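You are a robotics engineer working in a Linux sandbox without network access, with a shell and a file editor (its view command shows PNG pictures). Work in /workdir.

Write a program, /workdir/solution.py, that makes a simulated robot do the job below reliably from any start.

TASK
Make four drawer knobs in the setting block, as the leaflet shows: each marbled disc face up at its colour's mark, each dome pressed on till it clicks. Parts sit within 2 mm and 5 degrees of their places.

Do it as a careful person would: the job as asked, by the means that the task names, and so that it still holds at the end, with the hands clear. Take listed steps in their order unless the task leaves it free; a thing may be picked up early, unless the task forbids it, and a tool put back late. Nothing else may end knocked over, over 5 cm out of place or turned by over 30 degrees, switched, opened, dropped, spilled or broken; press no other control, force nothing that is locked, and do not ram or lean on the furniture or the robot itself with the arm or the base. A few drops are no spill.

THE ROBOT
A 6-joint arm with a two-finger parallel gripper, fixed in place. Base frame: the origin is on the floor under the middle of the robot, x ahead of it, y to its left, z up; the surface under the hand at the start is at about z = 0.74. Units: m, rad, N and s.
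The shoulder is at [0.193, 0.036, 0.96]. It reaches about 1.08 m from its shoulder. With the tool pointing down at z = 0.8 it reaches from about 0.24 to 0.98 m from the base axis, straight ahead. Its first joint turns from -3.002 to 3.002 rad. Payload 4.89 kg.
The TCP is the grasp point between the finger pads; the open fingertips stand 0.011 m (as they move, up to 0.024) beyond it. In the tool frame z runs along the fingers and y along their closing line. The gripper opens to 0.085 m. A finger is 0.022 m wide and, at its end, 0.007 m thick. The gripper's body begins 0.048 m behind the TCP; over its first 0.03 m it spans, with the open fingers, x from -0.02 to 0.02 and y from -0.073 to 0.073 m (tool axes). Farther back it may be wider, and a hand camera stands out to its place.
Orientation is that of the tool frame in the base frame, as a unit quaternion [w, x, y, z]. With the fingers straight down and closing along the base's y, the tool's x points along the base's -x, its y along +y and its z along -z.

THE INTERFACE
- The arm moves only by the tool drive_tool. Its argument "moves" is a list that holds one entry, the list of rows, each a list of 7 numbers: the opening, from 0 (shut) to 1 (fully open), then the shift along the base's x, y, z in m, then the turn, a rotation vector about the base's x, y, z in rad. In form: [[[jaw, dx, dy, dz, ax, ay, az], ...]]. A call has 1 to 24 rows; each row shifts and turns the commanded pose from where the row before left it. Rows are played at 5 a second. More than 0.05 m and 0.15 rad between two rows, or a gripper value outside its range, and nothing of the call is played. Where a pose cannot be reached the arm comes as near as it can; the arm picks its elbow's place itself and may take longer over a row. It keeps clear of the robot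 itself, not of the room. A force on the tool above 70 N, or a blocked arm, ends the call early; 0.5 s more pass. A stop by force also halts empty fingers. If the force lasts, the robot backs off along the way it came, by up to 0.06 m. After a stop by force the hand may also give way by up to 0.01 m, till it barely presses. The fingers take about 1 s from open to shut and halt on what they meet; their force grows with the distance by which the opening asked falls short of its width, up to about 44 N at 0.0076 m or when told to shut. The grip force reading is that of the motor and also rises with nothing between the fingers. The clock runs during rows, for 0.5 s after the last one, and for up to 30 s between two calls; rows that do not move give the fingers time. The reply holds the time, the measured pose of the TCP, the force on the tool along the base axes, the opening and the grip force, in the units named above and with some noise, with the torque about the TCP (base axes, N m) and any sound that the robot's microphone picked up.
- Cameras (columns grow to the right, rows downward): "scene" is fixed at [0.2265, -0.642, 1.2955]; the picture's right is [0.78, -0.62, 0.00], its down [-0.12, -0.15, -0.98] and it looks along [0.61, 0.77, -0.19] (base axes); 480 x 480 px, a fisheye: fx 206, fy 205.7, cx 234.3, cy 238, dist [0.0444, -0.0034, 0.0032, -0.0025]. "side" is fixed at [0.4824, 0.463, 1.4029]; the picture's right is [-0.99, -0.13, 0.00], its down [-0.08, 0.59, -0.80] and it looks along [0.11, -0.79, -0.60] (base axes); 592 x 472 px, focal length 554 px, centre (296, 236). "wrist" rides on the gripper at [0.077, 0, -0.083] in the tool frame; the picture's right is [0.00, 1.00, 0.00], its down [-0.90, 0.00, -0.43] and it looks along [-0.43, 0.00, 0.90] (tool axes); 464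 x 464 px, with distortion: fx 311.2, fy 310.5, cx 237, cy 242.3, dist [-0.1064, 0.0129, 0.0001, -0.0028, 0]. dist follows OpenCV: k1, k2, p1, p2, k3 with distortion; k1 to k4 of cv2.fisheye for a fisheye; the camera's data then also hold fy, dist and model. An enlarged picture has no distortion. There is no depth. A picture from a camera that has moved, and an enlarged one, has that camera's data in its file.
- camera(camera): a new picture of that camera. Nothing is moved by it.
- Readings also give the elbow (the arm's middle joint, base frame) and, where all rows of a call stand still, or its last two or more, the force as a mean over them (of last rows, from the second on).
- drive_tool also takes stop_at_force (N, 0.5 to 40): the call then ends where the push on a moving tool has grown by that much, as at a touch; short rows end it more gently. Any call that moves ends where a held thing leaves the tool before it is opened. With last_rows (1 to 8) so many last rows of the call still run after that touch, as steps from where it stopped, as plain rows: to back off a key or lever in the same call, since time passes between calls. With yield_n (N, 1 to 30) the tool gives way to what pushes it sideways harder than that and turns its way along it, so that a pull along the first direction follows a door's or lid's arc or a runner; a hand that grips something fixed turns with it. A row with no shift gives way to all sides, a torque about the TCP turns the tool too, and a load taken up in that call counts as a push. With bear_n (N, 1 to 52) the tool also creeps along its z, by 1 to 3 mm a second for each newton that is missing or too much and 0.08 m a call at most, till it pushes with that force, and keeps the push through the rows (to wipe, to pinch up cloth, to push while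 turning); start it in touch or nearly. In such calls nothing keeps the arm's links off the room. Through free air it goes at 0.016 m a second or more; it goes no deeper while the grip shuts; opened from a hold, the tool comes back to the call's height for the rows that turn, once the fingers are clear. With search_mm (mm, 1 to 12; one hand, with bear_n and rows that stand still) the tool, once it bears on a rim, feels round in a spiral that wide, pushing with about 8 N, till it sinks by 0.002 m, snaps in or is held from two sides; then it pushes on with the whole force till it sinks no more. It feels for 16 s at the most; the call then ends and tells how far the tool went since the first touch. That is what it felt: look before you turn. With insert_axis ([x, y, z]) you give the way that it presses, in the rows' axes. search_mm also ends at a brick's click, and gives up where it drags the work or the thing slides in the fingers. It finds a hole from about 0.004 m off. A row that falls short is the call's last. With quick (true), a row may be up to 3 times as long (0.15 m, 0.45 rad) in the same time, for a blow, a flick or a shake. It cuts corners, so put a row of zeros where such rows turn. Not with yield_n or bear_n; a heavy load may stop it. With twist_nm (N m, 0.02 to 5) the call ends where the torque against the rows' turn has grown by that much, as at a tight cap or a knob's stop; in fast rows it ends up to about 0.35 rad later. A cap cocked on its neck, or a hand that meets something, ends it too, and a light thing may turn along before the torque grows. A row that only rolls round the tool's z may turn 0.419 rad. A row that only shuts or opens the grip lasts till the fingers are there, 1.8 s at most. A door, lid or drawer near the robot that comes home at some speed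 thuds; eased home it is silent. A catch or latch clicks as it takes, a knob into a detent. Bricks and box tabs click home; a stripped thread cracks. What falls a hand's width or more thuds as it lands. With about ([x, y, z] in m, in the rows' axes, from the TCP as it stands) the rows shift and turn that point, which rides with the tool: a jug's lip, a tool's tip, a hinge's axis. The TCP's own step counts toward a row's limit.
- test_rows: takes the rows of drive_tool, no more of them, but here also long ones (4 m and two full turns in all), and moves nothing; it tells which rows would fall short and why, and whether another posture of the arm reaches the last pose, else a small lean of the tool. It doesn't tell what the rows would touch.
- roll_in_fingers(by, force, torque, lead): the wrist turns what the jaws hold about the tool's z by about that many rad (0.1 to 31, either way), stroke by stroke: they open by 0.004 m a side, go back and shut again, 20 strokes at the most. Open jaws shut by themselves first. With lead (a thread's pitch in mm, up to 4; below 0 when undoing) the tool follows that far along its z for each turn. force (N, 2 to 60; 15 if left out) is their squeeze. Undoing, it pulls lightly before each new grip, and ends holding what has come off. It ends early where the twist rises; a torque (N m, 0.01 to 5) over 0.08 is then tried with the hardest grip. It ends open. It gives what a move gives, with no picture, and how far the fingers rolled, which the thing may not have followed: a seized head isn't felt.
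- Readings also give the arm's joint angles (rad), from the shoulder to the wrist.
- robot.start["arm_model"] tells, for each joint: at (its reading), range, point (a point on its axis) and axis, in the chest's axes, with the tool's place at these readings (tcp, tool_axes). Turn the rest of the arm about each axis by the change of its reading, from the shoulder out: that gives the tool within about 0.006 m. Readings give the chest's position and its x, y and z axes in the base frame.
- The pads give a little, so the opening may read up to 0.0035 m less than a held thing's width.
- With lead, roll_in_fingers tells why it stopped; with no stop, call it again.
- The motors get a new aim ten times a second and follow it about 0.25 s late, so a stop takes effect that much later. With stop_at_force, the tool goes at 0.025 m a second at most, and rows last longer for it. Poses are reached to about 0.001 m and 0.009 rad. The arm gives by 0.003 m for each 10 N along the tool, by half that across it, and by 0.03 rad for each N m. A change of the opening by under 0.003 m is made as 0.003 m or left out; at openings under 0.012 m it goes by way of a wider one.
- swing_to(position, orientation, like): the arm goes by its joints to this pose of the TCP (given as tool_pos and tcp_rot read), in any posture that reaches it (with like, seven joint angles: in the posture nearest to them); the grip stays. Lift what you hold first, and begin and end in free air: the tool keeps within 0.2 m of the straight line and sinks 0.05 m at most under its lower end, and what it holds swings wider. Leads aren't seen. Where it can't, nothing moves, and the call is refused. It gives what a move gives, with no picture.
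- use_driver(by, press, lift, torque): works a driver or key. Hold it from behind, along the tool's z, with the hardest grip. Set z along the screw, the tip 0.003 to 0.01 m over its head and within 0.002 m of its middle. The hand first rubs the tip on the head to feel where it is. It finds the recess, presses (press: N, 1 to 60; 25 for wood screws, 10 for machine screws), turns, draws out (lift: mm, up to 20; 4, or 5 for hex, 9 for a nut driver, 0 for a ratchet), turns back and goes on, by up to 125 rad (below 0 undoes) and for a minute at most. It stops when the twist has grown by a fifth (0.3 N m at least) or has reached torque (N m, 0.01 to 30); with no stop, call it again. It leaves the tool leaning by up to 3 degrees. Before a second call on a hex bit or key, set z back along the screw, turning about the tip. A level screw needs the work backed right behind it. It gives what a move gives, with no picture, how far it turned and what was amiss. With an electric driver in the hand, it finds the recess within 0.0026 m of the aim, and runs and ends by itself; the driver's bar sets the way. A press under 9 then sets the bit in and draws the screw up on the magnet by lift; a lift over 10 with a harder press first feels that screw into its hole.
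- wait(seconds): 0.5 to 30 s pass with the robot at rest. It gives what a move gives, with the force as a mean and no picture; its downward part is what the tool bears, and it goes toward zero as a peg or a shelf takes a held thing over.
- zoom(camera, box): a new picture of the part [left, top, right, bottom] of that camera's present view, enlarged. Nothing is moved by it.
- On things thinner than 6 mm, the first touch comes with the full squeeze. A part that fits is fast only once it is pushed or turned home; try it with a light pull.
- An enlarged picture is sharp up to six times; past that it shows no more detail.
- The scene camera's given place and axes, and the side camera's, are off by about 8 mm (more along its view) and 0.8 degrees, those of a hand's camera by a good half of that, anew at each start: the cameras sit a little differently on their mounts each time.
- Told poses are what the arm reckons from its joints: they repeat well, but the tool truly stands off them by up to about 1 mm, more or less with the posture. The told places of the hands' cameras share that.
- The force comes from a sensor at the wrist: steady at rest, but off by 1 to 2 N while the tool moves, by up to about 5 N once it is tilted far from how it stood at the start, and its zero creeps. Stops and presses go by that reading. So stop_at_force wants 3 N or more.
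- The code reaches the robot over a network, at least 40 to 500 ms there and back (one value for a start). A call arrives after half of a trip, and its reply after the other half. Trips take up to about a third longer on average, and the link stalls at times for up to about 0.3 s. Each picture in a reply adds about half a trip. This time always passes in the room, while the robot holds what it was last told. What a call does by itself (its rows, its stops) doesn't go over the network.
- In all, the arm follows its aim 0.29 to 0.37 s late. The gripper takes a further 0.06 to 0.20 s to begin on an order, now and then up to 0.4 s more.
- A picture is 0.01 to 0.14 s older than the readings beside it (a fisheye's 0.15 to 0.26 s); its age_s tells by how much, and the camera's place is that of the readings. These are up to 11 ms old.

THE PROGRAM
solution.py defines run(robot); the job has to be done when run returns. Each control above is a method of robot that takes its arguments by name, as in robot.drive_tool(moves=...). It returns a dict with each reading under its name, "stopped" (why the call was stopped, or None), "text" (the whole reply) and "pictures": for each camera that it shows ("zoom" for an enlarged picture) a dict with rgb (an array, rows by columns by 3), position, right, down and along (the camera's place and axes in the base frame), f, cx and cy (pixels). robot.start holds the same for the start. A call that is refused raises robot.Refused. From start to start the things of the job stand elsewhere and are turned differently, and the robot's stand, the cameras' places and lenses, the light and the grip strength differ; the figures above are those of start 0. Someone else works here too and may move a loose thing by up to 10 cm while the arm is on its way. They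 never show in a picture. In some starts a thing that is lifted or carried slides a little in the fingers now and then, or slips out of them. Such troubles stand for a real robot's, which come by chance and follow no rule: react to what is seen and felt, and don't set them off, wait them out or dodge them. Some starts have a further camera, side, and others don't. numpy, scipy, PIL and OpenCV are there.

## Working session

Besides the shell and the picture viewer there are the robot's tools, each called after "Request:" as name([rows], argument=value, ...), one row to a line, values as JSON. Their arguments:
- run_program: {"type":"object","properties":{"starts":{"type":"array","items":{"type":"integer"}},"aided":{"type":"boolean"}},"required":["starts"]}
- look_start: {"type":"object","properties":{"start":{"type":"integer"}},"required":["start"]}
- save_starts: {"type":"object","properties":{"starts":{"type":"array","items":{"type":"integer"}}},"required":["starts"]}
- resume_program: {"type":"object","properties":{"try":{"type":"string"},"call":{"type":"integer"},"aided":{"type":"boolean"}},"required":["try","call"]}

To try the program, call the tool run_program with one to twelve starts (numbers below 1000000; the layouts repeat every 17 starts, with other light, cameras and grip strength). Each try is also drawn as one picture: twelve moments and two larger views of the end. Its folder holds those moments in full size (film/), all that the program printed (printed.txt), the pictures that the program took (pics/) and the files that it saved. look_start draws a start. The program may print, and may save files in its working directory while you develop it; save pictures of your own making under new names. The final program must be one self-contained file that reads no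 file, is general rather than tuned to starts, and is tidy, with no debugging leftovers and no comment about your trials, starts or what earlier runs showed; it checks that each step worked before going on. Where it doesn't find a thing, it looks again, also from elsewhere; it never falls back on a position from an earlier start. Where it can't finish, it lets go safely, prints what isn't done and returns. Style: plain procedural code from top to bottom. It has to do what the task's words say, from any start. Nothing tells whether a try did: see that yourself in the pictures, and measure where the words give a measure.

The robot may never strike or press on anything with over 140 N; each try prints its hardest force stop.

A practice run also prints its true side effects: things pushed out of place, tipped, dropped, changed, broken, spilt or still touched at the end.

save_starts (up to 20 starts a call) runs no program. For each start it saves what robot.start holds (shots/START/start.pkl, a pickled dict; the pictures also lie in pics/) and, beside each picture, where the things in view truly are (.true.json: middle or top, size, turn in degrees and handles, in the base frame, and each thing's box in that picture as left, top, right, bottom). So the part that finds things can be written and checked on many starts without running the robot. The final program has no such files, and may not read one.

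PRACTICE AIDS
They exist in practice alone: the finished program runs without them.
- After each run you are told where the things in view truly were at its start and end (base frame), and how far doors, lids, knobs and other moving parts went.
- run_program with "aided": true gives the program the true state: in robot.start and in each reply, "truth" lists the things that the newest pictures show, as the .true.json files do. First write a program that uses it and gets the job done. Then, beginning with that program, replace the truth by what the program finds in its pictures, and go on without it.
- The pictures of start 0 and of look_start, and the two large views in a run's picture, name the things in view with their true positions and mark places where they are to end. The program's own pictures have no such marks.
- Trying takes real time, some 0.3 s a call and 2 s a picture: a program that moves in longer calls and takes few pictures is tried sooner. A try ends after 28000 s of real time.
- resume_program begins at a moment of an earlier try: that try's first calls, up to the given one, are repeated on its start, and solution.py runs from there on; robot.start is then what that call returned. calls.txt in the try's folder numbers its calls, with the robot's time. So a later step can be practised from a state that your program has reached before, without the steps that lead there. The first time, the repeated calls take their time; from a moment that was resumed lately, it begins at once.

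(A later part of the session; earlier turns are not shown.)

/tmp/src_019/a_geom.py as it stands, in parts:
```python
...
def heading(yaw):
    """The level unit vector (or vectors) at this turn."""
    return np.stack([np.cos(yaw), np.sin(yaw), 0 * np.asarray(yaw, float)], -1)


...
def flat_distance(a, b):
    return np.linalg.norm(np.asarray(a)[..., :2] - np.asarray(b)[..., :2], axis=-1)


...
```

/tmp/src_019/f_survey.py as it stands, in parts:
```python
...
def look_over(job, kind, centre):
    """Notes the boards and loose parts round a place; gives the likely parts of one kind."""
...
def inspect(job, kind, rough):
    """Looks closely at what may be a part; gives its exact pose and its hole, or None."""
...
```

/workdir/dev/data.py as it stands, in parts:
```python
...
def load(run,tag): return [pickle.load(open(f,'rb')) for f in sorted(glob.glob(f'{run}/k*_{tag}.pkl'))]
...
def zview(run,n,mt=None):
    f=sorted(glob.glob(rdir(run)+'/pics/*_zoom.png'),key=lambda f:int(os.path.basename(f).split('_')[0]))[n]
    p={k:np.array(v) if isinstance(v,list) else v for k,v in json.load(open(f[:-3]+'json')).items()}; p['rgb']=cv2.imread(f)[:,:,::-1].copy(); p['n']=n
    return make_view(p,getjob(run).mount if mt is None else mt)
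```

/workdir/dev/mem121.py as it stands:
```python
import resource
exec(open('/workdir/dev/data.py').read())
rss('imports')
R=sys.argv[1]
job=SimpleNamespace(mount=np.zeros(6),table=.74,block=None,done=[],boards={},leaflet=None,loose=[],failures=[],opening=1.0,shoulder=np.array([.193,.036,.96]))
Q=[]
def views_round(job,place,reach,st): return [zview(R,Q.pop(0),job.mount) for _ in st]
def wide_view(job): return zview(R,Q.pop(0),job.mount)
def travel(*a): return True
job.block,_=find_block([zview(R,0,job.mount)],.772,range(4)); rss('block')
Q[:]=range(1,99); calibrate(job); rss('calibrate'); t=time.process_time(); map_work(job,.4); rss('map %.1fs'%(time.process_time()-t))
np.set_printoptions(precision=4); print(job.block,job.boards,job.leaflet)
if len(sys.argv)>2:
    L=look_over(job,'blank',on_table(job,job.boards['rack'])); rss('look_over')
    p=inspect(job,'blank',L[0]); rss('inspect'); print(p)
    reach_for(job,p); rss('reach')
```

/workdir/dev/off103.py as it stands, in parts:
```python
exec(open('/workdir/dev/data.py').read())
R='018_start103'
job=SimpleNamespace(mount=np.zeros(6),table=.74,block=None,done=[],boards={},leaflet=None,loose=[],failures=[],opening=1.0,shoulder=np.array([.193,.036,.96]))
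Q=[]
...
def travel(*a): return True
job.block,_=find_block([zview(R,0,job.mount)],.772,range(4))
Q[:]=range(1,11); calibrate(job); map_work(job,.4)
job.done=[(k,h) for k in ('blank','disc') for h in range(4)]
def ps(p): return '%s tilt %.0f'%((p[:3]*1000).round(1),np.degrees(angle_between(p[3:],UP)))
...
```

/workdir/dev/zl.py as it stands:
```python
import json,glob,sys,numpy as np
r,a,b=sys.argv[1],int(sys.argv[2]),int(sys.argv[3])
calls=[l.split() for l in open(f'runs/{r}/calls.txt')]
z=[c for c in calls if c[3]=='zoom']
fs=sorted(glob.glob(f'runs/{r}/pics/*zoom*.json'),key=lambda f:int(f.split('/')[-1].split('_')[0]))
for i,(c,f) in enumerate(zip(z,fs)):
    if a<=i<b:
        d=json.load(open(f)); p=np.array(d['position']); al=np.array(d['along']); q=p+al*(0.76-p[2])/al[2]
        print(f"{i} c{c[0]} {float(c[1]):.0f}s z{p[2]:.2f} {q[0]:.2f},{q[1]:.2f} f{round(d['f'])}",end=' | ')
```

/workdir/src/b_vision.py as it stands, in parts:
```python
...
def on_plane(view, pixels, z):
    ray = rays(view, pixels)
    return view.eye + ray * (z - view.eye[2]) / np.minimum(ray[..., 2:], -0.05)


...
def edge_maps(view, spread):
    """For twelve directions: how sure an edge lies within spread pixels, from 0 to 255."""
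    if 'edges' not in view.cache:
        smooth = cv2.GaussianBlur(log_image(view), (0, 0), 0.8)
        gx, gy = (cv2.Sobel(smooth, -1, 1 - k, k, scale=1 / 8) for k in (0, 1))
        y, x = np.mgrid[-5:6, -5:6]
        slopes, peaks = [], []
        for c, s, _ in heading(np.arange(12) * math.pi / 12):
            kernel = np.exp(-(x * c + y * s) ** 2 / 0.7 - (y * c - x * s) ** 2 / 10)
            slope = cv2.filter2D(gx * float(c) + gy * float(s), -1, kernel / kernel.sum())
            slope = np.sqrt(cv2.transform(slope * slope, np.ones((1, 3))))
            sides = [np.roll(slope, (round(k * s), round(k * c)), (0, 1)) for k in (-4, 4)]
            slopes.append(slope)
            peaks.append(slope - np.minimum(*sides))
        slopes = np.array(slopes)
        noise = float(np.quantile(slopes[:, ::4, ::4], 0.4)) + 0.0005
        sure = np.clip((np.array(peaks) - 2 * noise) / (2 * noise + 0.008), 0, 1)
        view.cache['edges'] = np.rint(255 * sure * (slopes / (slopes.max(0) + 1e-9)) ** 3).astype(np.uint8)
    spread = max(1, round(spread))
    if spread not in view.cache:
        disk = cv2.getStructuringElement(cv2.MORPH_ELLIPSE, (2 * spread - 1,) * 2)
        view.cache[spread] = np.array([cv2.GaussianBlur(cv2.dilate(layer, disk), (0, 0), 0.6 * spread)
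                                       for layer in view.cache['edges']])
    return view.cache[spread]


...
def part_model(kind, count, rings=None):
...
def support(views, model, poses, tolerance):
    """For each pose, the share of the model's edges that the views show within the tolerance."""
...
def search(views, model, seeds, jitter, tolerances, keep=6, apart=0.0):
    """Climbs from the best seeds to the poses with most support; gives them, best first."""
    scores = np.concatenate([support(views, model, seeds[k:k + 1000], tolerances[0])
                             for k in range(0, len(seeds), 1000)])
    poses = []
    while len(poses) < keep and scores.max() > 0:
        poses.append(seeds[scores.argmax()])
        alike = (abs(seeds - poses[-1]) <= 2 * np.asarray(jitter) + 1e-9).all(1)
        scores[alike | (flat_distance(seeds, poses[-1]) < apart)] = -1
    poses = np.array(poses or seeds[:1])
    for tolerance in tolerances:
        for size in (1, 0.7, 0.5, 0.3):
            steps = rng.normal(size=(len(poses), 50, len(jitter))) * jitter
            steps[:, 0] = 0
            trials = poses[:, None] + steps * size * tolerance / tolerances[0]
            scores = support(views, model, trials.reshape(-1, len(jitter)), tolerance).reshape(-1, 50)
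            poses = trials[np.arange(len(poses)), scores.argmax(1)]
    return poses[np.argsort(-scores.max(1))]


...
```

```bash
cd /workdir && python - <<'E'
p='src/b_vision.py'; s=open(p).read()
def sub(a,b):
    global s
    assert s.count(a)==1,a
    s=s.replace(a,b)
sub("""        slopes, peaks = [], []
        for c, s, _ in heading(np.arange(12) * math.pi / 12):""","""        slopes, sure = np.empty((2, 12, *gx.shape[:2]), np.float32)
        for layer, (c, s, _) in enumerate(heading(np.arange(12) * math.pi / 12)):""")
sub("""            slopes.append(slope)
            peaks.append(slope - np.minimum(*sides))
        slopes = np.array(slopes)
        noise = float(np.quantile(slopes[:, ::4, ::4], 0.4)) + 0.0005
        sure = np.clip((np.array(peaks) - 2 * noise) / (2 * noise + 0.008), 0, 1)
        view.cache['edges'] = np.rint(255 * sure * (slopes / (slopes.max(0) + 1e-9)) ** 3).astype(np.uint8)
""","""            slopes[layer], peaks[layer] = slope, slope - np.minimum(*sides)
        noise, steepest = float(np.quantile(slopes[:, ::4, ::4], 0.4)) + 0.0005, slopes.max(0) + 1e-9
        sure = (np.clip((peak - 2 * noise) / (2 * noise + 0.008), 0, 1) * (slope / steepest) ** 3
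                for slope, peak in zip(slopes, peaks))
        view.cache['edges'] = np.array([np.rint(255 * layer).astype(np.uint8) for layer in sure])
""")
sub("slopes, sure = np.empty","slopes, peaks = np.empty")
sub("seeds[k:k + 1000]","seeds[k:k + 500]"); sub("len(seeds), 1000)","len(seeds), 500)")
open(p,'w').write(s)
E
dev/build.sh; python dev/lint.py; python dev/mem121.py 019_start121; python dev/mem121.py 019_start120 x; python - <<'E'
import sys,tracemalloc
sys.argv=['x','019_start121']
src=open('/workdir/dev/mem121.py').read().replace("def rss(t): print(","def rss(t): print(t,'traced',[x>>20 for x in tracemalloc.get_traced_memory()]); tracemalloc.start(); tracemalloc.reset_peak(); 0 and print(")
exec(src)
E
```

```text
1660 solution.py
unused ['run']
survey unused set() missing {'setback'} shadow set()
fit_all unused set() missing {'setback'} shadow set()
long [] lines 1660
[] None
imports      peak 92 MB now 92
block        peak 142 MB now 131
calibrate    peak 195 MB now 127
map 3.8s     peak 266 MB now 267
[ 0.5254 -0.3408  0.7714 -0.7443] {'domes': array([ 0.3671, -0.4968,  0.7394,  3.8892]), 'rack': array([ 0.7923, -0.092 ,  0.7394,  3.9232])} [ 0.7868 -0.3528  0.7394 -2.1772]
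imports      peak 92 MB now 92
block        peak 143 MB now 130
calibrate    peak 197 MB now 101
map 4.1s     peak 255 MB now 156
[ 0.5902 -0.2976  0.7719  0.4775] {'domes': array([ 0.3814, -0.4961,  0.7399,  3.8806]), 'rack': array([ 0.7914, -0.0895,  0.7399,  3.9297])} [ 0.7488 -0.3471  0.7399 -2.3591]
look_over    peak 255 MB now 164
inspect      peak 255 MB now 164
None
imports traced [0, 0]
block traced [0, 42]
calibrate traced [0, 86]
map 6.2s traced [0, 162]
[ 0.5254 -0.3408  0.7714 -0.7443] {'domes': array([ 0.3671, -0.4968,  0.7394,  3.8892]), 'rack': array([ 0.7923, -0.092 ,  0.7394,  3.9232])} [ 0.7868 -0.3528  0.7394 -2.1772]Traceback (most recent call last):
  File "/workdir/dev/mem121.py", line 17, in <module>
    reach_for(job,p); rss('reach')
    ~~~~~~~~~^^^^^^^
  File "/workdir/src/g_task.py", line 54, in reach_for
    tilt = angle_between(part.pose[3:], UP)
                         ^^^^^^^^^
AttributeError: 'NoneType' object has no attribute 'pose'
```

Request:
run_program(starts=[124,125,126,127,128,129,130,131,132,133,134,138])

```text
start 124: the program ran to its end; ended at 1044 s after 653 calls; force stops 0; side effects: none; picture: runs/020_start124/film.png
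truly, at the start (base frame, m): knob setting block middle [0.547, -0.319, 0.756], turned -146.0 degrees; brass knob blank middle [0.848, -0.083, 0.766], turned -135.0 degrees; teal marbled disc middle [0.708, -0.116, 0.76], turned -135.0 degrees; brass knob blank middle [0.804, -0.127, 0.766], turned -135.0 degrees; purple marbled disc middle [0.789, -0.034, 0.76], turned -85.0 degrees; brass knob blank middle [0.76, -0.171, 0.766], turned -135.0 degrees; pink marbled disc middle [0.667, -0.157, 0.76], turned -35.0 degrees; brass knob blank middle [0.741, -0.248, 0.757], turned -67.0 degrees; gold marbled disc middle [0.748, -0.075, 0.76], turned 15.0 degrees; clear dome middle [0.334, -0.395, 0.757], turned -134.0 degrees; clear dome middle [0.275, -0.544, 0.763], turned 151.0 degrees; clear dome middle [0.398, -0.465, 0.762], turned -156.0 degrees; clear dome middle [0.447, -0.565, 0.748], turned 39.0 degrees
truly, at the end (base frame, m): knob setting block middle [0.547, -0.319, 0.756], turned -146.0 degrees; brass knob blank middle [0.577, -0.309, 0.775], turned -155.0 degrees; teal marbled disc middle [0.629, -0.274, 0.784], turned -157.0 degrees; brass knob blank middle [0.526, -0.343, 0.775], turned -165.0 degrees; purple marbled disc middle [0.577, -0.309, 0.784], turned -121.0 degrees; brass knob blank middle [0.474, -0.378, 0.775], turned -175.0 degrees; pink marbled disc middle [0.525, -0.344, 0.784], turned -38.0 degrees; brass knob blank middle [0.629, -0.275, 0.775], turned -68.0 degrees; gold marbled disc middle [0.474, -0.379, 0.784], turned -27.0 degrees; clear dome middle [0.526, -0.343, 0.795], turned -115.0 degrees; clear dome middle [0.577, -0.309, 0.795], turned -135.0 degrees; clear dome middle [0.629, -0.275, 0.795], turned -109.0 degrees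; clear dome middle [0.474, -0.378, 0.795], turned 105.0 degrees; knob leaflet middle [0.706, -0.561, 0.873], turned -136.0 degrees; dome board middle [0.333, -0.519, 0.749], turned -123.0 degrees; blanks board middle [0.755, -0.122, 0.75], turned -135.0 degrees
All four knobs are made.

start 125: the program ran to its end; ended at 991 s after 621 calls; force stops 0; side effects: none; picture: runs/020_start125/film.png
truly, at the start (base frame, m): knob setting block middle [0.655, 0.131, 0.756], turned -7.0 degrees; brass knob blank middle [0.712, 0.524, 0.766], turned -88.0 degrees; teal marbled disc middle [0.641, 0.398, 0.76], turned -88.0 degrees; brass knob blank middle [0.715, 0.462, 0.766], turned -88.0 degrees; purple marbled disc middle [0.636, 0.514, 0.76], turned -38.0 degrees; brass knob blank middle [0.717, 0.399, 0.766], turned -88.0 degrees; pink marbled disc middle [0.643, 0.34, 0.76], turned 12.0 degrees; brass knob blank middle [0.72, 0.336, 0.766], turned -88.0 degrees; gold marbled disc middle [0.639, 0.456, 0.76], turned 62.0 degrees; clear dome middle [0.617, -0.083, 0.762], turned 165.0 degrees; clear dome middle [0.633, -0.165, 0.763], turned 160.0 degrees; clear dome middle [0.739, -0.082, 0.756], turned 53.0 degrees; clear dome middle [0.795, -0.177, 0.748], turned -35.0 degrees; blanks board middle [0.678, 0.429, 0.75], turned -88.0 degrees; knob leaflet middle [0.92, 0.235, 0.873], turned -94.0 degrees
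truly, at the end (base frame, m): knob setting block middle [0.655, 0.13, 0.756], turned -7.0 degrees; brass knob blank middle [0.626, 0.142, 0.775], turned -119.0 degrees; teal marbled disc middle [0.564, 0.15, 0.784], turned -103.0 degrees; brass knob blank middle [0.748, 0.127, 0.775], turned -117.0 degrees; purple marbled disc middle [0.626, 0.143, 0.784], turned -55.0 degrees; brass knob blank middle [0.564, 0.15, 0.775], turned -96.0 degrees; pink marbled disc middle [0.687, 0.135, 0.784], turned -14.0 degrees; brass knob blank middle [0.687, 0.135, 0.775], turned -108.0 degrees; gold marbled disc middle [0.749, 0.127, 0.784], turned 41.0 degrees; clear dome middle [0.687, 0.135, 0.795], turned -103.0 degrees; clear dome middle [0.564, 0.15, 0.795], turned -83.0 degrees; clear dome middle [0.626, 0.142, 0.795], turned 33.0 degrees; clear dome middle [0.748, 0.127, 0.795], turned -167.0 degrees; knob leaflet middle [0.92, 0.235, 0.873], turned -94.0 degrees; dome board middle [0.67, -0.108, 0.749], turned -77.0 degrees; blanks board middle [0.678, 0.429, 0.75], turned -88.0 degrees
All four knobs are made.

start 126: the program ran to its end; ended at 1810 s after 1311 calls; force stops 0; side effects: none; picture: runs/020_start126/film.png
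truly, at the start (base frame, m): knob setting block middle [0.506, -0.498, 0.756], turned -140.0 degrees; brass knob blank middle [0.842, -0.287, 0.757], turned 125.0 degrees; teal marbled disc middle [0.672, -0.296, 0.76], turned -135.0 degrees; brass knob blank middle [0.792, -0.337, 0.757], turned -5.0 degrees; purple marbled disc middle [0.754, -0.214, 0.76], turned -85.0 degrees; brass knob blank middle [0.725, -0.352, 0.766], turned -135.0 degrees; pink marbled disc middle [0.631, -0.337, 0.76], turned -35.0 degrees; brass knob blank middle [0.68, -0.396, 0.766], turned -135.0 degrees; gold marbled disc middle [0.713, -0.255, 0.76], turned 15.0 degrees; clear dome middle [0.29, -0.639, 0.757], turned 27.0 degrees; clear dome middle [0.197, -0.658, 0.748], turned -25.0 degrees; clear dome middle [0.313, -0.723, 0.757], turned -40.0 degrees; clear dome middle [0.272, -0.802, 0.757], turned 116.0 degrees
truly, at the end (base frame, m): knob setting block middle [0.506, -0.498, 0.756], turned -140.0 degrees; brass knob blank middle [0.535, -0.484, 0.775], turned 106.0 degrees; teal marbled disc middle [0.583, -0.445, 0.784], turned -147.0 degrees; brass knob blank middle [0.583, -0.445, 0.775], turned -15.0 degrees; purple marbled disc middle [0.535, -0.485, 0.784], turned -117.0 degrees; brass knob blank middle [0.44, -0.564, 0.775], turned -165.0 degrees; pink marbled disc middle [0.487, -0.525, 0.784], turned -50.0 degrees; brass knob blank middle [0.487, -0.524, 0.775], turned -158.0 degrees; gold marbled disc middle [0.44, -0.563, 0.784], turned -25.0 degrees; clear dome middle [0.535, -0.484, 0.795], turned -3.0 degrees; clear dome middle [0.44, -0.564, 0.795], turned 59.0 degrees; clear dome middle [0.583, -0.445, 0.795], turned -20.0 degrees; clear dome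 middle [0.474, -0.601, 0.757], turned -53.0 degrees; knob leaflet middle [0.66, -0.709, 0.873], turned -145.0 degrees; dome board middle [0.322, -0.704, 0.749], turned -127.0 degrees; blanks board middle [0.72, -0.303, 0.75], turned -135.0 degrees
truly, parts that move: medium pump slides from 0 (shut) to 18 (open) mm: -0 at the start, -0 to -0 on the way, -0 at the end; gold bottle lid turns from 0 (shut) to 150 (open) degrees: 0 at the start, 0 to 0 on the way, 0 at the end
Trying again: the part slipped from the fingers.
Trying again: no dome was found.
Trying again: there is no dome in the cup.
Trying again: no dome was found.
Trying again: there is no dome in the cup.
Trying again: no dome was found.
Not done: dome of knob 3.

start 127: the program ran to its end; ended at 1100 s after 728 calls; force stops 0; side effects: none; picture: runs/020_start127/film.png
truly, at the start (base frame, m): knob setting block middle [0.757, 0.067, 0.756], turned -99.0 degrees; brass knob blank middle [0.874, 0.454, 0.754], turned -162.0 degrees; teal marbled disc middle [0.743, 0.313, 0.76], turned -90.0 degrees; brass knob blank middle [0.819, 0.373, 0.766], turned -90.0 degrees; purple marbled disc middle [0.743, 0.429, 0.76], turned -40.0 degrees; brass knob blank middle [0.819, 0.31, 0.766], turned -90.0 degrees; pink marbled disc middle [0.743, 0.255, 0.76], turned 10.0 degrees; brass knob blank middle [0.819, 0.248, 0.766], turned -90.0 degrees; gold marbled disc middle [0.743, 0.371, 0.76], turned 60.0 degrees; clear dome middle [0.76, -0.124, 0.757], turned -26.0 degrees; clear dome middle [0.783, -0.232, 0.757], turned 87.0 degrees; clear dome middle [0.898, -0.132, 0.748], turned 74.0 degrees; clear dome middle [0.834, -0.297, 0.757], turned 7.0 degrees
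truly, at the end (base frame, m): knob setting block middle [0.757, 0.067, 0.756], turned -99.0 degrees; brass knob blank middle [0.78, 0.158, 0.775], turned 56.0 degrees; teal marbled disc middle [0.78, 0.158, 0.784], turned -103.0 degrees; brass knob blank middle [0.76, 0.035, 0.775], turned -174.0 degrees; purple marbled disc middle [0.77, 0.096, 0.784], turned -54.0 degrees; brass knob blank middle [0.75, -0.026, 0.775], turned -164.0 degrees; pink marbled disc middle [0.76, 0.036, 0.784], turned 2.0 degrees; brass knob blank middle [0.77, 0.096, 0.775], turned -100.0 degrees; gold marbled disc middle [0.75, -0.026, 0.784], turned 25.0 degrees; clear dome middle [0.78, 0.158, 0.795], turned -45.0 degrees; clear dome middle [0.77, 0.096, 0.795], turned 117.0 degrees; clear dome middle [0.75, -0.026, 0.795], turned 89.0 degrees; clear dome middle [0.76, 0.035, 0.795], turned 26.0 degrees; knob leaflet middle [1.041, 0.158, 0.873], turned -109.0 degrees; blanks board middle [0.781, 0.341, 0.75], turned -90.0 degrees; dome board middle [0.78, -0.214, 0.749], turned -86.0 degrees
Trying again: the dome was not gripped as planned.
All four knobs are made.

start 128: the program ran to its end; ended at 1103 s after 658 calls; force stops 0; side effects: none; picture: runs/020_start128/film.png
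truly, at the start (base frame, m): knob setting block middle [0.521, -0.348, 0.756], turned -149.0 degrees; brass knob blank middle [0.851, -0.137, 0.757], turned -33.0 degrees; teal marbled disc middle [0.672, -0.155, 0.76], turned -135.0 degrees; brass knob blank middle [0.769, -0.166, 0.766], turned -135.0 degrees; purple marbled disc middle [0.754, -0.073, 0.76], turned -85.0 degrees; brass knob blank middle [0.725, -0.21, 0.766], turned -135.0 degrees; pink marbled disc middle [0.631, -0.196, 0.76], turned -35.0 degrees; brass knob blank middle [0.68, -0.255, 0.766], turned -135.0 degrees; gold marbled disc middle [0.713, -0.114, 0.76], turned 15.0 degrees; clear dome middle [0.298, -0.53, 0.757], turned -86.0 degrees; clear dome middle [0.294, -0.641, 0.757], turned 153.0 degrees; clear dome middle [0.475, -0.58, 0.748], turned -167.0 degrees; clear dome middle [0.357, -0.615, 0.757], turned 62.0 degrees; blanks board middle [0.72, -0.161, 0.75], turned -135.0 degrees
truly, at the end (base frame, m): knob setting block middle [0.521, -0.348, 0.756], turned -149.0 degrees; brass knob blank middle [0.552, -0.339, 0.775], turned -62.0 degrees; teal marbled disc middle [0.605, -0.307, 0.784], turned -157.0 degrees; brass knob blank middle [0.499, -0.372, 0.775], turned -166.0 degrees; purple marbled disc middle [0.553, -0.339, 0.784], turned -132.0 degrees; brass knob blank middle [0.446, -0.404, 0.775], turned -164.0 degrees; pink marbled disc middle [0.499, -0.371, 0.784], turned -62.0 degrees; brass knob blank middle [0.605, -0.307, 0.775], turned -143.0 degrees; gold marbled disc middle [0.446, -0.404, 0.784], turned -28.0 degrees; clear dome middle [0.552, -0.339, 0.795], turned -26.0 degrees; clear dome middle [0.605, -0.307, 0.795], turned -127.0 degrees; clear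 dome middle [0.446, -0.404, 0.795], turned -86.0 degrees; clear dome middle [0.499, -0.372, 0.795], turned 143.0 degrees; knob leaflet middle [0.786, -0.462, 0.873], turned -139.0 degrees; blanks board middle [0.72, -0.161, 0.75], turned -135.0 degrees; dome board middle [0.317, -0.577, 0.749], turned -130.0 degrees
All four knobs are made.

start 129: the program ran to its end; ended at 923 s after 585 calls; force stops 0; side effects: none; picture: runs/020_start129/film.png
truly, at the start (base frame, m): knob setting block middle [0.616, -0.258, 0.756], turned -53.0 degrees; brass knob blank middle [0.881, -0.047, 0.766], turned -133.0 degrees; teal marbled disc middle [0.742, -0.084, 0.76], turned -133.0 degrees; brass knob blank middle [0.838, -0.092, 0.766], turned -133.0 degrees; purple marbled disc middle [0.821, 0.0, 0.76], turned -83.0 degrees; brass knob blank middle [0.795, -0.138, 0.766], turned -133.0 degrees; pink marbled disc middle [0.702, -0.126, 0.76], turned -33.0 degrees; brass knob blank middle [0.722, -0.22, 0.754], turned 73.0 degrees; gold marbled disc middle [0.782, -0.042, 0.76], turned 17.0 degrees; clear dome middle [0.445, -0.37, 0.757], turned -9.0 degrees; clear dome middle [0.438, -0.44, 0.757], turned -122.0 degrees; clear dome middle [0.505, -0.45, 0.757], turned 8.0 degrees; clear dome middle [0.458, -0.541, 0.754], turned 31.0 degrees; dome board middle [0.406, -0.485, 0.749], turned -131.0 degrees
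truly, at the end (base frame, m): knob setting block middle [0.616, -0.258, 0.756], turned -53.0 degrees; brass knob blank middle [0.641, -0.279, 0.775], turned -163.0 degrees; teal marbled disc middle [0.567, -0.179, 0.784], turned -144.0 degrees; brass knob blank middle [0.679, -0.328, 0.775], turned -155.0 degrees; purple marbled disc middle [0.604, -0.228, 0.784], turned -118.0 degrees; brass knob blank middle [0.567, -0.179, 0.775], turned -154.0 degrees; pink marbled disc middle [0.641, -0.279, 0.784], turned -45.0 degrees; brass knob blank middle [0.604, -0.229, 0.775], turned -9.0 degrees; gold marbled disc middle [0.679, -0.328, 0.784], turned -11.0 degrees; clear dome middle [0.679, -0.328, 0.795], turned 11.0 degrees; clear dome middle [0.604, -0.229, 0.795], turned -102.0 degrees; clear dome middle [0.641, -0.279, 0.795], turned -23.0 degrees; clear dome middle [0.567, -0.179, 0.795], turned 42.0 degrees; knob leaflet middle [0.81, -0.438, 0.873], turned -134.0 degrees; blanks board middle [0.789, -0.089, 0.75], turned -133.0 degrees; dome board middle [0.406, -0.485, 0.749], turned -131.0 degrees
All four knobs are made.

start 130: the program ran to its end; ended at 979 s after 631 calls; force stops 0; side effects: none; picture: runs/020_start130/film.png
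truly, at the start (base frame, m): knob setting block middle [0.626, -0.314, 0.756], turned -133.0 degrees; brass knob blank middle [0.96, -0.105, 0.754], turned 4.0 degrees; teal marbled disc middle [0.779, -0.119, 0.76], turned -135.0 degrees; brass knob blank middle [0.875, -0.131, 0.766], turned -135.0 degrees; purple marbled disc middle [0.861, -0.037, 0.76], turned -85.0 degrees; brass knob blank middle [0.831, -0.175, 0.766], turned -135.0 degrees; pink marbled disc middle [0.738, -0.161, 0.76], turned -35.0 degrees; brass knob blank middle [0.786, -0.219, 0.766], turned -135.0 degrees; gold marbled disc middle [0.82, -0.078, 0.76], turned 15.0 degrees; clear dome middle [0.469, -0.467, 0.757], turned 97.0 degrees; clear dome middle [0.291, -0.536, 0.754], turned -27.0 degrees; clear dome middle [0.498, -0.566, 0.754], turned -131.0 degrees; clear dome middle [0.422, -0.606, 0.757], turned 170.0 degrees; dome board middle [0.419, -0.531, 0.749], turned -141.0 degrees; knob leaflet middle [0.755, -0.539, 0.873], turned -133.0 degrees
truly, at the end (base frame, m): knob setting block middle [0.626, -0.314, 0.756], turned -133.0 degrees; brass knob blank middle [0.695, -0.253, 0.775], turned -41.0 degrees; teal marbled disc middle [0.695, -0.253, 0.784], turned -147.0 degrees; brass knob blank middle [0.567, -0.387, 0.775], turned 175.0 degrees; purple marbled disc middle [0.652, -0.298, 0.784], turned -122.0 degrees; brass knob blank middle [0.61, -0.343, 0.775], turned -165.0 degrees; pink marbled disc middle [0.61, -0.343, 0.784], turned -48.0 degrees; brass knob blank middle [0.653, -0.298, 0.775], turned 158.0 degrees; gold marbled disc middle [0.567, -0.388, 0.784], turned -17.0 degrees; clear dome middle [0.695, -0.253, 0.795], turned 86.0 degrees; clear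 dome middle [0.61, -0.343, 0.795], turned -13.0 degrees; clear dome middle [0.653, -0.298, 0.795], turned -117.0 degrees; clear dome middle [0.567, -0.387, 0.795], turned -170.0 degrees; knob leaflet middle [0.755, -0.539, 0.873], turned -133.0 degrees; blanks board middle [0.826, -0.126, 0.75], turned -135.0 degrees; dome board middle [0.419, -0.531, 0.749], turned -141.0 degrees
truly, parts that move: gold bottle lid turns from 0 (shut) to 150 (open) degrees: 0 at the start, 0 to 0 on the way, 0 at the end
All four knobs are made.

start 131: the program ran to its end; ended at 1114 s after 699 calls; force stops 0; side effects: none; picture: runs/020_start131/film.png
truly, at the start (base frame, m): knob setting block middle [0.592, -0.341, 0.756], turned -132.0 degrees; brass knob blank middle [0.931, -0.129, 0.757], turned -78.0 degrees; teal marbled disc middle [0.743, -0.155, 0.76], turned -135.0 degrees; brass knob blank middle [0.84, -0.166, 0.766], turned -135.0 degrees; purple marbled disc middle [0.825, -0.073, 0.76], turned -85.0 degrees; brass knob blank middle [0.795, -0.21, 0.766], turned -135.0 degrees; pink marbled disc middle [0.702, -0.196, 0.76], turned -35.0 degrees; brass knob blank middle [0.76, -0.3, 0.757], turned -57.0 degrees; gold marbled disc middle [0.784, -0.114, 0.76], turned 15.0 degrees; clear dome middle [0.329, -0.457, 0.753], turned -103.0 degrees; clear dome middle [0.258, -0.6, 0.753], turned -60.0 degrees; clear dome middle [0.419, -0.516, 0.764], turned 17.0 degrees; clear dome middle [0.372, -0.575, 0.757], turned 100.0 degrees; blanks board middle [0.791, -0.161, 0.75], turned -135.0 degrees
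truly, at the end (base frame, m): knob setting block middle [0.592, -0.341, 0.756], turned -132.0 degrees; brass knob blank middle [0.619, -0.323, 0.775], turned -155.0 degrees; teal marbled disc middle [0.66, -0.278, 0.784], turned -139.0 degrees; brass knob blank middle [0.535, -0.415, 0.775], turned 174.0 degrees; purple marbled disc middle [0.619, -0.323, 0.784], turned -143.0 degrees; brass knob blank middle [0.577, -0.369, 0.775], turned -154.0 degrees; pink marbled disc middle [0.577, -0.37, 0.784], turned -39.0 degrees; brass knob blank middle [0.66, -0.278, 0.775], turned -51.0 degrees; gold marbled disc middle [0.535, -0.415, 0.784], turned -5.0 degrees; clear dome middle [0.577, -0.369, 0.795], turned -122.0 degrees; clear dome middle [0.619, -0.323, 0.795], turned -68.0 degrees; clear dome middle [0.66, -0.278, 0.795], turned -24.0 degrees; clear dome middle [0.535, -0.415, 0.795], turned 112.0 degrees; knob leaflet middle [0.735, -0.598, 0.873], turned -122.0 degrees; blanks board middle [0.791, -0.161, 0.75], turned -135.0 degrees; dome board middle [0.375, -0.55, 0.749], turned -118.0 degrees
truly, parts that move: gold bottle lid turns from 0 (shut) to 150 (open) degrees: 0 at the start, 0 to 0 on the way, 0 at the end
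Trying again: the part slipped from the fingers.
Trying again: a blank is not in its hole.
Trying again: the part slipped from the fingers.
Trying again: the part slipped from the fingers.
All four knobs are made.

start 132: the program ran to its end; ended at 1090 s after 620 calls; force stops 0; side effects: none; picture: runs/020_start132/film.png
truly, at the start (base frame, m): knob setting block middle [0.582, -0.285, 0.756], turned -135.0 degrees; brass knob blank middle [0.877, -0.057, 0.766], turned -135.0 degrees; teal marbled disc middle [0.736, -0.09, 0.76], turned -135.0 degrees; brass knob blank middle [0.832, -0.101, 0.766], turned -135.0 degrees; purple marbled disc middle [0.818, -0.008, 0.76], turned -85.0 degrees; brass knob blank middle [0.814, -0.175, 0.757], turned -174.0 degrees; pink marbled disc middle [0.695, -0.131, 0.76], turned -35.0 degrees; brass knob blank middle [0.744, -0.189, 0.766], turned -135.0 degrees; gold marbled disc middle [0.777, -0.049, 0.76], turned 15.0 degrees; clear dome middle [0.418, -0.426, 0.766], turned -132.0 degrees; clear dome middle [0.379, -0.497, 0.763], turned 86.0 degrees; clear dome middle [0.484, -0.44, 0.757], turned -131.0 degrees; clear dome middle [0.475, -0.5, 0.762], turned 162.0 degrees; blanks board middle [0.783, -0.096, 0.75], turned -135.0 degrees
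truly, at the end (base frame, m): knob setting block middle [0.582, -0.285, 0.756], turned -135.0 degrees; brass knob blank middle [0.61, -0.269, 0.775], turned -164.0 degrees; teal marbled disc middle [0.654, -0.225, 0.784], turned -146.0 degrees; brass knob blank middle [0.522, -0.356, 0.775], turned -175.0 degrees; purple marbled disc middle [0.61, -0.268, 0.784], turned -121.0 degrees; brass knob blank middle [0.566, -0.313, 0.775], turned -173.0 degrees; pink marbled disc middle [0.566, -0.313, 0.784], turned -52.0 degrees; brass knob blank middle [0.654, -0.225, 0.775], turned -135.0 degrees; gold marbled disc middle [0.523, -0.356, 0.784], turned -17.0 degrees; clear dome middle [0.654, -0.225, 0.795], turned -102.0 degrees; clear dome middle [0.61, -0.269, 0.795], turned 52.0 degrees; clear dome middle [0.566, -0.313, 0.795], turned -100.0 degrees; clear dome middle [0.522, -0.356, 0.795], turned -155.0 degrees; knob leaflet middle [0.738, -0.523, 0.873], turned -120.0 degrees; dome board middle [0.407, -0.496, 0.749], turned -132.0 degrees; blanks board middle [0.783, -0.096, 0.75], turned -135.0 degrees
All four knobs are made.

start 133: the program ran to its end; ended at 895 s after 573 calls; force stops 0; side effects: none; picture: runs/020_start133/film.png
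truly, at the start (base frame, m): knob setting block middle [0.57, -0.364, 0.756], turned -80.0 degrees; brass knob blank middle [0.884, -0.122, 0.766], turned -135.0 degrees; teal marbled disc middle [0.743, -0.155, 0.76], turned -135.0 degrees; brass knob blank middle [0.84, -0.166, 0.766], turned -135.0 degrees; purple marbled disc middle [0.825, -0.073, 0.76], turned -85.0 degrees; brass knob blank middle [0.795, -0.21, 0.766], turned -135.0 degrees; pink marbled disc middle [0.702, -0.196, 0.76], turned -35.0 degrees; brass knob blank middle [0.726, -0.286, 0.754], turned 8.0 degrees; gold marbled disc middle [0.784, -0.114, 0.76], turned 15.0 degrees; clear dome middle [0.377, -0.506, 0.757], turned -142.0 degrees; clear dome middle [0.303, -0.583, 0.757], turned 33.0 degrees; clear dome middle [0.498, -0.552, 0.753], turned 139.0 degrees; clear dome middle [0.397, -0.589, 0.766], turned -136.0 degrees; dome board middle [0.392, -0.541, 0.749], turned -136.0 degrees; clean stir stick middle [0.271, -0.827, 0.839], turned -114.0 degrees; clean stir stick middle [0.314, -0.824, 0.839], turned 126.0 degrees
truly, at the end (base frame, m): knob setting block middle [0.57, -0.364, 0.756], turned -80.0 degrees; brass knob blank middle [0.583, -0.394, 0.775], turned -165.0 degrees; teal marbled disc middle [0.563, -0.271, 0.784], turned -156.0 degrees; brass knob blank middle [0.594, -0.455, 0.775], turned -174.0 degrees; purple marbled disc middle [0.573, -0.333, 0.784], turned -131.0 degrees; brass knob blank middle [0.573, -0.333, 0.775], turned -155.0 degrees; pink marbled disc middle [0.584, -0.394, 0.784], turned -58.0 degrees; brass knob blank middle [0.563, -0.272, 0.775], turned -7.0 degrees; gold marbled disc middle [0.594, -0.455, 0.784], turned -17.0 degrees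; clear dome middle [0.583, -0.394, 0.795], turned -102.0 degrees; clear dome middle [0.573, -0.333, 0.795], turned 63.0 degrees; clear dome middle [0.563, -0.272, 0.795], turned 146.0 degrees; clear dome middle [0.594, -0.455, 0.795], turned -117.0 degrees; knob leaflet middle [0.776, -0.562, 0.873], turned -145.0 degrees; dome board middle [0.392, -0.541, 0.749], turned -136.0 degrees; blanks board middle [0.791, -0.161, 0.75], turned -135.0 degrees
All four knobs are made.

start 134: the program ran to its end; ended at 1107 s after 629 calls; force stops 0; side effects: none; picture: runs/020_start134/film.png
truly, at the start (base frame, m): knob setting block middle [0.566, -0.363, 0.756], turned -130.0 degrees; brass knob blank middle [0.913, -0.079, 0.754], turned -160.0 degrees; teal marbled disc middle [0.743, -0.155, 0.76], turned -135.0 degrees; brass knob blank middle [0.84, -0.166, 0.766], turned -135.0 degrees; purple marbled disc middle [0.825, -0.073, 0.76], turned -85.0 degrees; brass knob blank middle [0.795, -0.21, 0.766], turned -135.0 degrees; pink marbled disc middle [0.702, -0.196, 0.76], turned -35.0 degrees; brass knob blank middle [0.751, -0.254, 0.766], turned -135.0 degrees; gold marbled disc middle [0.784, -0.114, 0.76], turned 15.0 degrees; clear dome middle [0.337, -0.465, 0.753], turned -130.0 degrees; clear dome middle [0.281, -0.588, 0.757], turned 42.0 degrees; clear dome middle [0.483, -0.561, 0.754], turned 84.0 degrees; clear dome middle [0.309, -0.629, 0.757], turned -53.0 degrees; blanks board middle [0.791, -0.161, 0.75], turned -135.0 degrees
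truly, at the end (base frame, m): knob setting block middle [0.566, -0.363, 0.756], turned -130.0 degrees; brass knob blank middle [0.631, -0.297, 0.775], turned 121.0 degrees; teal marbled disc middle [0.631, -0.297, 0.784], turned -156.0 degrees; brass knob blank middle [0.592, -0.344, 0.775], turned -165.0 degrees; purple marbled disc middle [0.592, -0.344, 0.784], turned -112.0 degrees; brass knob blank middle [0.513, -0.44, 0.775], turned 165.0 degrees; pink marbled disc middle [0.552, -0.393, 0.784], turned -63.0 degrees; brass knob blank middle [0.552, -0.392, 0.775], turned -153.0 degrees; gold marbled disc middle [0.512, -0.44, 0.784], turned -26.0 degrees; clear dome middle [0.552, -0.392, 0.795], turned -123.0 degrees; clear dome middle [0.631, -0.297, 0.795], turned 82.0 degrees; clear dome middle [0.513, -0.44, 0.795], turned 81.0 degrees; clear dome middle [0.592, -0.344, 0.795], turned -23.0 degrees; knob leaflet middle [0.745, -0.571, 0.873], turned -126.0 degrees; dome board middle [0.36, -0.552, 0.749], turned -146.0 degrees; blanks board middle [0.791, -0.161, 0.75], turned -135.0 degrees
truly, parts that move: gold bottle lid turns from 0 (shut) to 150 (open) degrees: 0 at the start, 0 to 0 on the way, 0 at the end
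All four knobs are made.

start 138: the program ran to its end; ended at 1070 s after 663 calls; force stops 0; side effects: none; picture: runs/020_start138/film.png
truly, at the start (base frame, m): knob setting block middle [0.52, -0.346, 0.756], turned -43.0 degrees; brass knob blank middle [0.884, -0.051, 0.766], turned -135.0 degrees; teal marbled disc middle [0.743, -0.084, 0.76], turned -135.0 degrees; brass knob blank middle [0.84, -0.095, 0.766], turned -135.0 degrees; purple marbled disc middle [0.825, -0.002, 0.76], turned -85.0 degrees; brass knob blank middle [0.795, -0.14, 0.766], turned -135.0 degrees; pink marbled disc middle [0.702, -0.125, 0.76], turned -35.0 degrees; brass knob blank middle [0.751, -0.184, 0.766], turned -135.0 degrees; gold marbled disc middle [0.784, -0.043, 0.76], turned 15.0 degrees; clear dome middle [0.412, -0.412, 0.757], turned 128.0 degrees; clear dome middle [0.363, -0.477, 0.757], turned -79.0 degrees; clear dome middle [0.488, -0.559, 0.748], turned -152.0 degrees; clear dome middle [0.307, -0.576, 0.757], turned -142.0 degrees; gold bottle lid middle [-0.006, -0.632, 0.778], turned to 0.0 degrees (shut 0.0, open 150.0); gold bottle cap middle [-0.013, -0.64, 0.778], turned -43.0 degrees; copper jar cap middle [-0.123, -0.533, 0.787], turned -43.0 degrees
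truly, at the end (base frame, m): knob setting block middle [0.52, -0.346, 0.756], turned -43.0 degrees; brass knob blank middle [0.549, -0.361, 0.775], turned -174.0 degrees; teal marbled disc middle [0.456, -0.278, 0.784], turned -166.0 degrees; brass knob blank middle [0.457, -0.278, 0.775], turned -165.0 degrees; purple marbled disc middle [0.504, -0.32, 0.784], turned -106.0 degrees; brass knob blank middle [0.503, -0.319, 0.775], turned -174.0 degrees; pink marbled disc middle [0.549, -0.362, 0.784], turned -59.0 degrees; brass knob blank middle [0.594, -0.404, 0.775], turned -153.0 degrees; gold marbled disc middle [0.594, -0.403, 0.784], turned -24.0 degrees; clear dome middle [0.549, -0.361, 0.795], turned -162.0 degrees; clear dome middle [0.594, -0.404, 0.795], turned -49.0 degrees; clear dome middle [0.503, -0.319, 0.795], turned -125.0 degrees; clear dome middle [0.457, -0.278, 0.795], turned -121.0 degrees; dome board middle [0.367, -0.495, 0.749], turned -137.0 degrees; knob leaflet middle [0.861, -0.403, 0.873], turned -125.0 degrees; blanks board middle [0.791, -0.091, 0.75], turned -135.0 degrees
truly, parts that move: gold bottle lid turns from 0 (shut) to 150 (open) degrees: 0 at the start, 0 to 0 on the way, 0 at the end; berry bottle lid turns from 0 (shut) to 150 (open) degrees: 0 at the start, 0 to 0 on the way, 0 at the end
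Trying again: the dome was not gripped as planned.
All four knobs are made.
```

View /workdir/my/m.png

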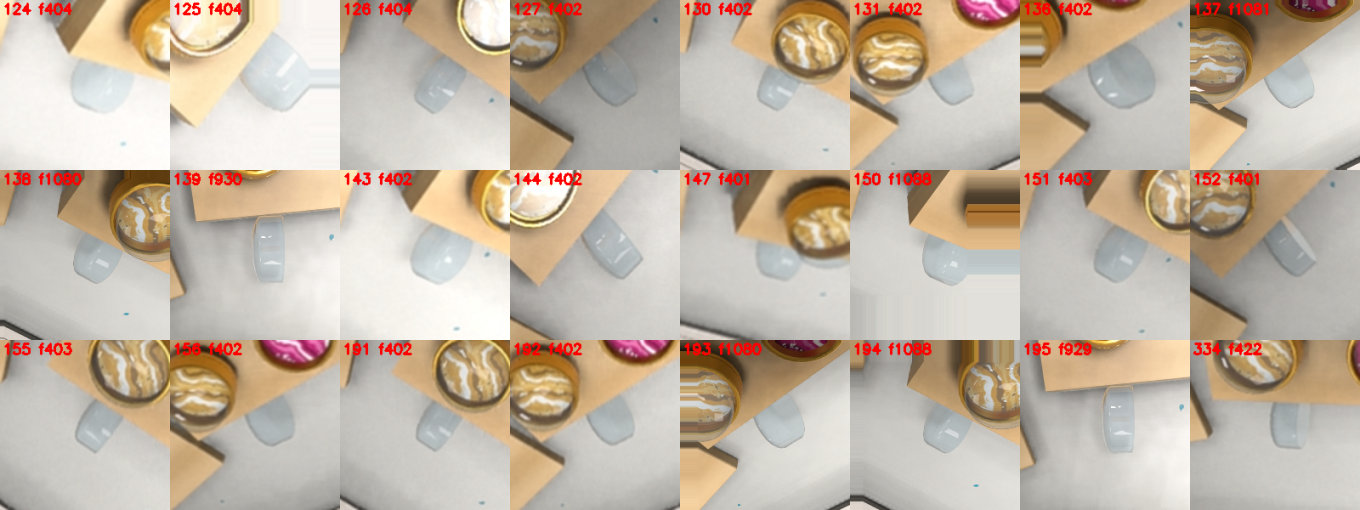

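```bash
cd /workdir; python dev/zl.py 020_start126 124 141; echo; sed -e "s/018_start103/020_start126/" -e '/^if __name__/,$d' dev/off103.py > dev/off126.py; cat >> dev/off126.py <<'E'
def centre(n): return on_plane(zview(R,n,job.mount),np.array([231.5,231.5]),job.table)
job.done+=[('dome',h) for h in (0,1,3)]; P=np.array([.474,-.601,.757])
_d=doubt_at
def doubt_at(job,views,kind,pose):
    r=_d(job,views,kind,pose)
    if flat_distance(pose,P)<.015: print('   rough',ps(pose),'score %.2f doubt %.2f'%(support(views,part_model(kind,40),pose[None],.001)[0],r))
    return r
for ov,ins in ((126,0),(130,0),(135,137),(143,0),(151,0),(155,0),(191,193)):
    Q[:]=[ov,ov+1]; job.loose=[]; L=look_over(job,'dome',centre(ov)); print(ov,[ps(p) for p in L[:3]])
    L=[p for p in L if flat_distance(p,P)<.02]
    if L and ins:
        Q[:]=[ins,ins+1,ins+2]; part=inspect(job,'dome',L[0]); print('  ->',part and ps(part.pose))
E
python - <<'E'
import json,glob
fs=sorted(glob.glob('/workdir/runs/020_start126/pics/*zoom.json'),key=lambda f:int(f.split('/')[-1].split('_')[0]))
k=next(i for i,f in enumerate(fs) if json.load(open(f))['position'][2]<1.05)
s=open('/workdir/dev/off126.py').read().replace("zview(R,0,job.mount)",f"zview(R,{k-1},job.mount)").replace("range(1,11)",f"range({k},{k+10})"); open('/workdir/dev/off126.py','w').write(s)
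E
python dev/off126.py
```

```text
124 c659 938s z1.06 0.38,-0.74 f405 | 125 c662 942s z1.05 0.30,-0.77 f404 | 126 c665 948s z1.05 0.58,-0.64 f404 | 127 c668 951s z1.05 0.52,-0.69 f403 | 128 c671 956s z1.05 0.67,-0.75 f402 | 129 c674 959s z1.05 0.60,-0.80 f403 | 130 c677 964s z1.05 0.50,-0.53 f403 | 131 c680 968s z1.05 0.44,-0.58 f403 | 132 c683 972s z0.94 0.54,-0.36 f1081 | 133 c686 975s z0.94 0.50,-0.41 f1089 | 134 c689 979s z0.88 0.51,-0.37 f1090 | 135 c692 983s z1.05 0.70,-0.55 f401 | 136 c695 986s z1.05 0.64,-0.60 f403 | 137 c698 991s z0.93 0.48,-0.54 f1082 | 138 c701 994s z0.93 0.42,-0.58 f1081 | 139 c704 997s z0.97 0.53,-0.67 f931 | 140 c707 1002s z0.94 0.50,-0.40 f1089 | 
   rough [ 477.  -601.   755.2] tilt 95 score 0.51 doubt 0.00
126 ['[ 477.  -601.   755.2] tilt 95']
130 ['[ 515.7 -455.3  767.4] tilt 65', '[ 556.9 -412.1  768.9] tilt 115']
   rough [ 476. -601.  758.] tilt 90 score 0.69 doubt 0.00
135 ['[ 476. -601.  758.] tilt 90', '[ 559.6 -414.8  764.5] tilt 96']
    fit 2 [ 475.2 -600.4  755.7] tilt 89 0.52 hover -18.1
    fit 3 [ 474.8 -600.3  755.5] tilt 89 0.46 hover -21.2
    fit 3 [ 477.6 -598.1  755.8] tilt 92 0.47 hover -20.5
  -> None
   rough [ 474.6 -601.   756.7] tilt 89 score 0.74 doubt 0.26
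143 []
   rough [ 474.4 -600.5  757.4] tilt 89 score 0.64 doubt 0.30
151 []
   rough [ 477.7 -600.2  755.3] tilt 95 score 0.55 doubt 0.00
155 ['[ 508.6 -452.1  773.3] tilt 78', '[ 477.7 -600.2  755.3] tilt 95']
   rough [ 483.5 -598.3  761.3] tilt 82 score 0.51 doubt 0.02
191 ['[ 563.2 -415.1  765.1] tilt 72', '[ 483.5 -598.3  761.3] tilt 82', '[ 512.9 -453.7  769.4] tilt 72']
    fit 2 [ 475.3 -600.2  755.7] tilt 90 0.56 hover -20.9
    fit 3 [ 475.2 -600.   755.7] tilt 91 0.52 hover -20.9
    fit 3 [ 477.6 -598.2  755.5] tilt 92 0.49 hover -20.7
  -> None
```

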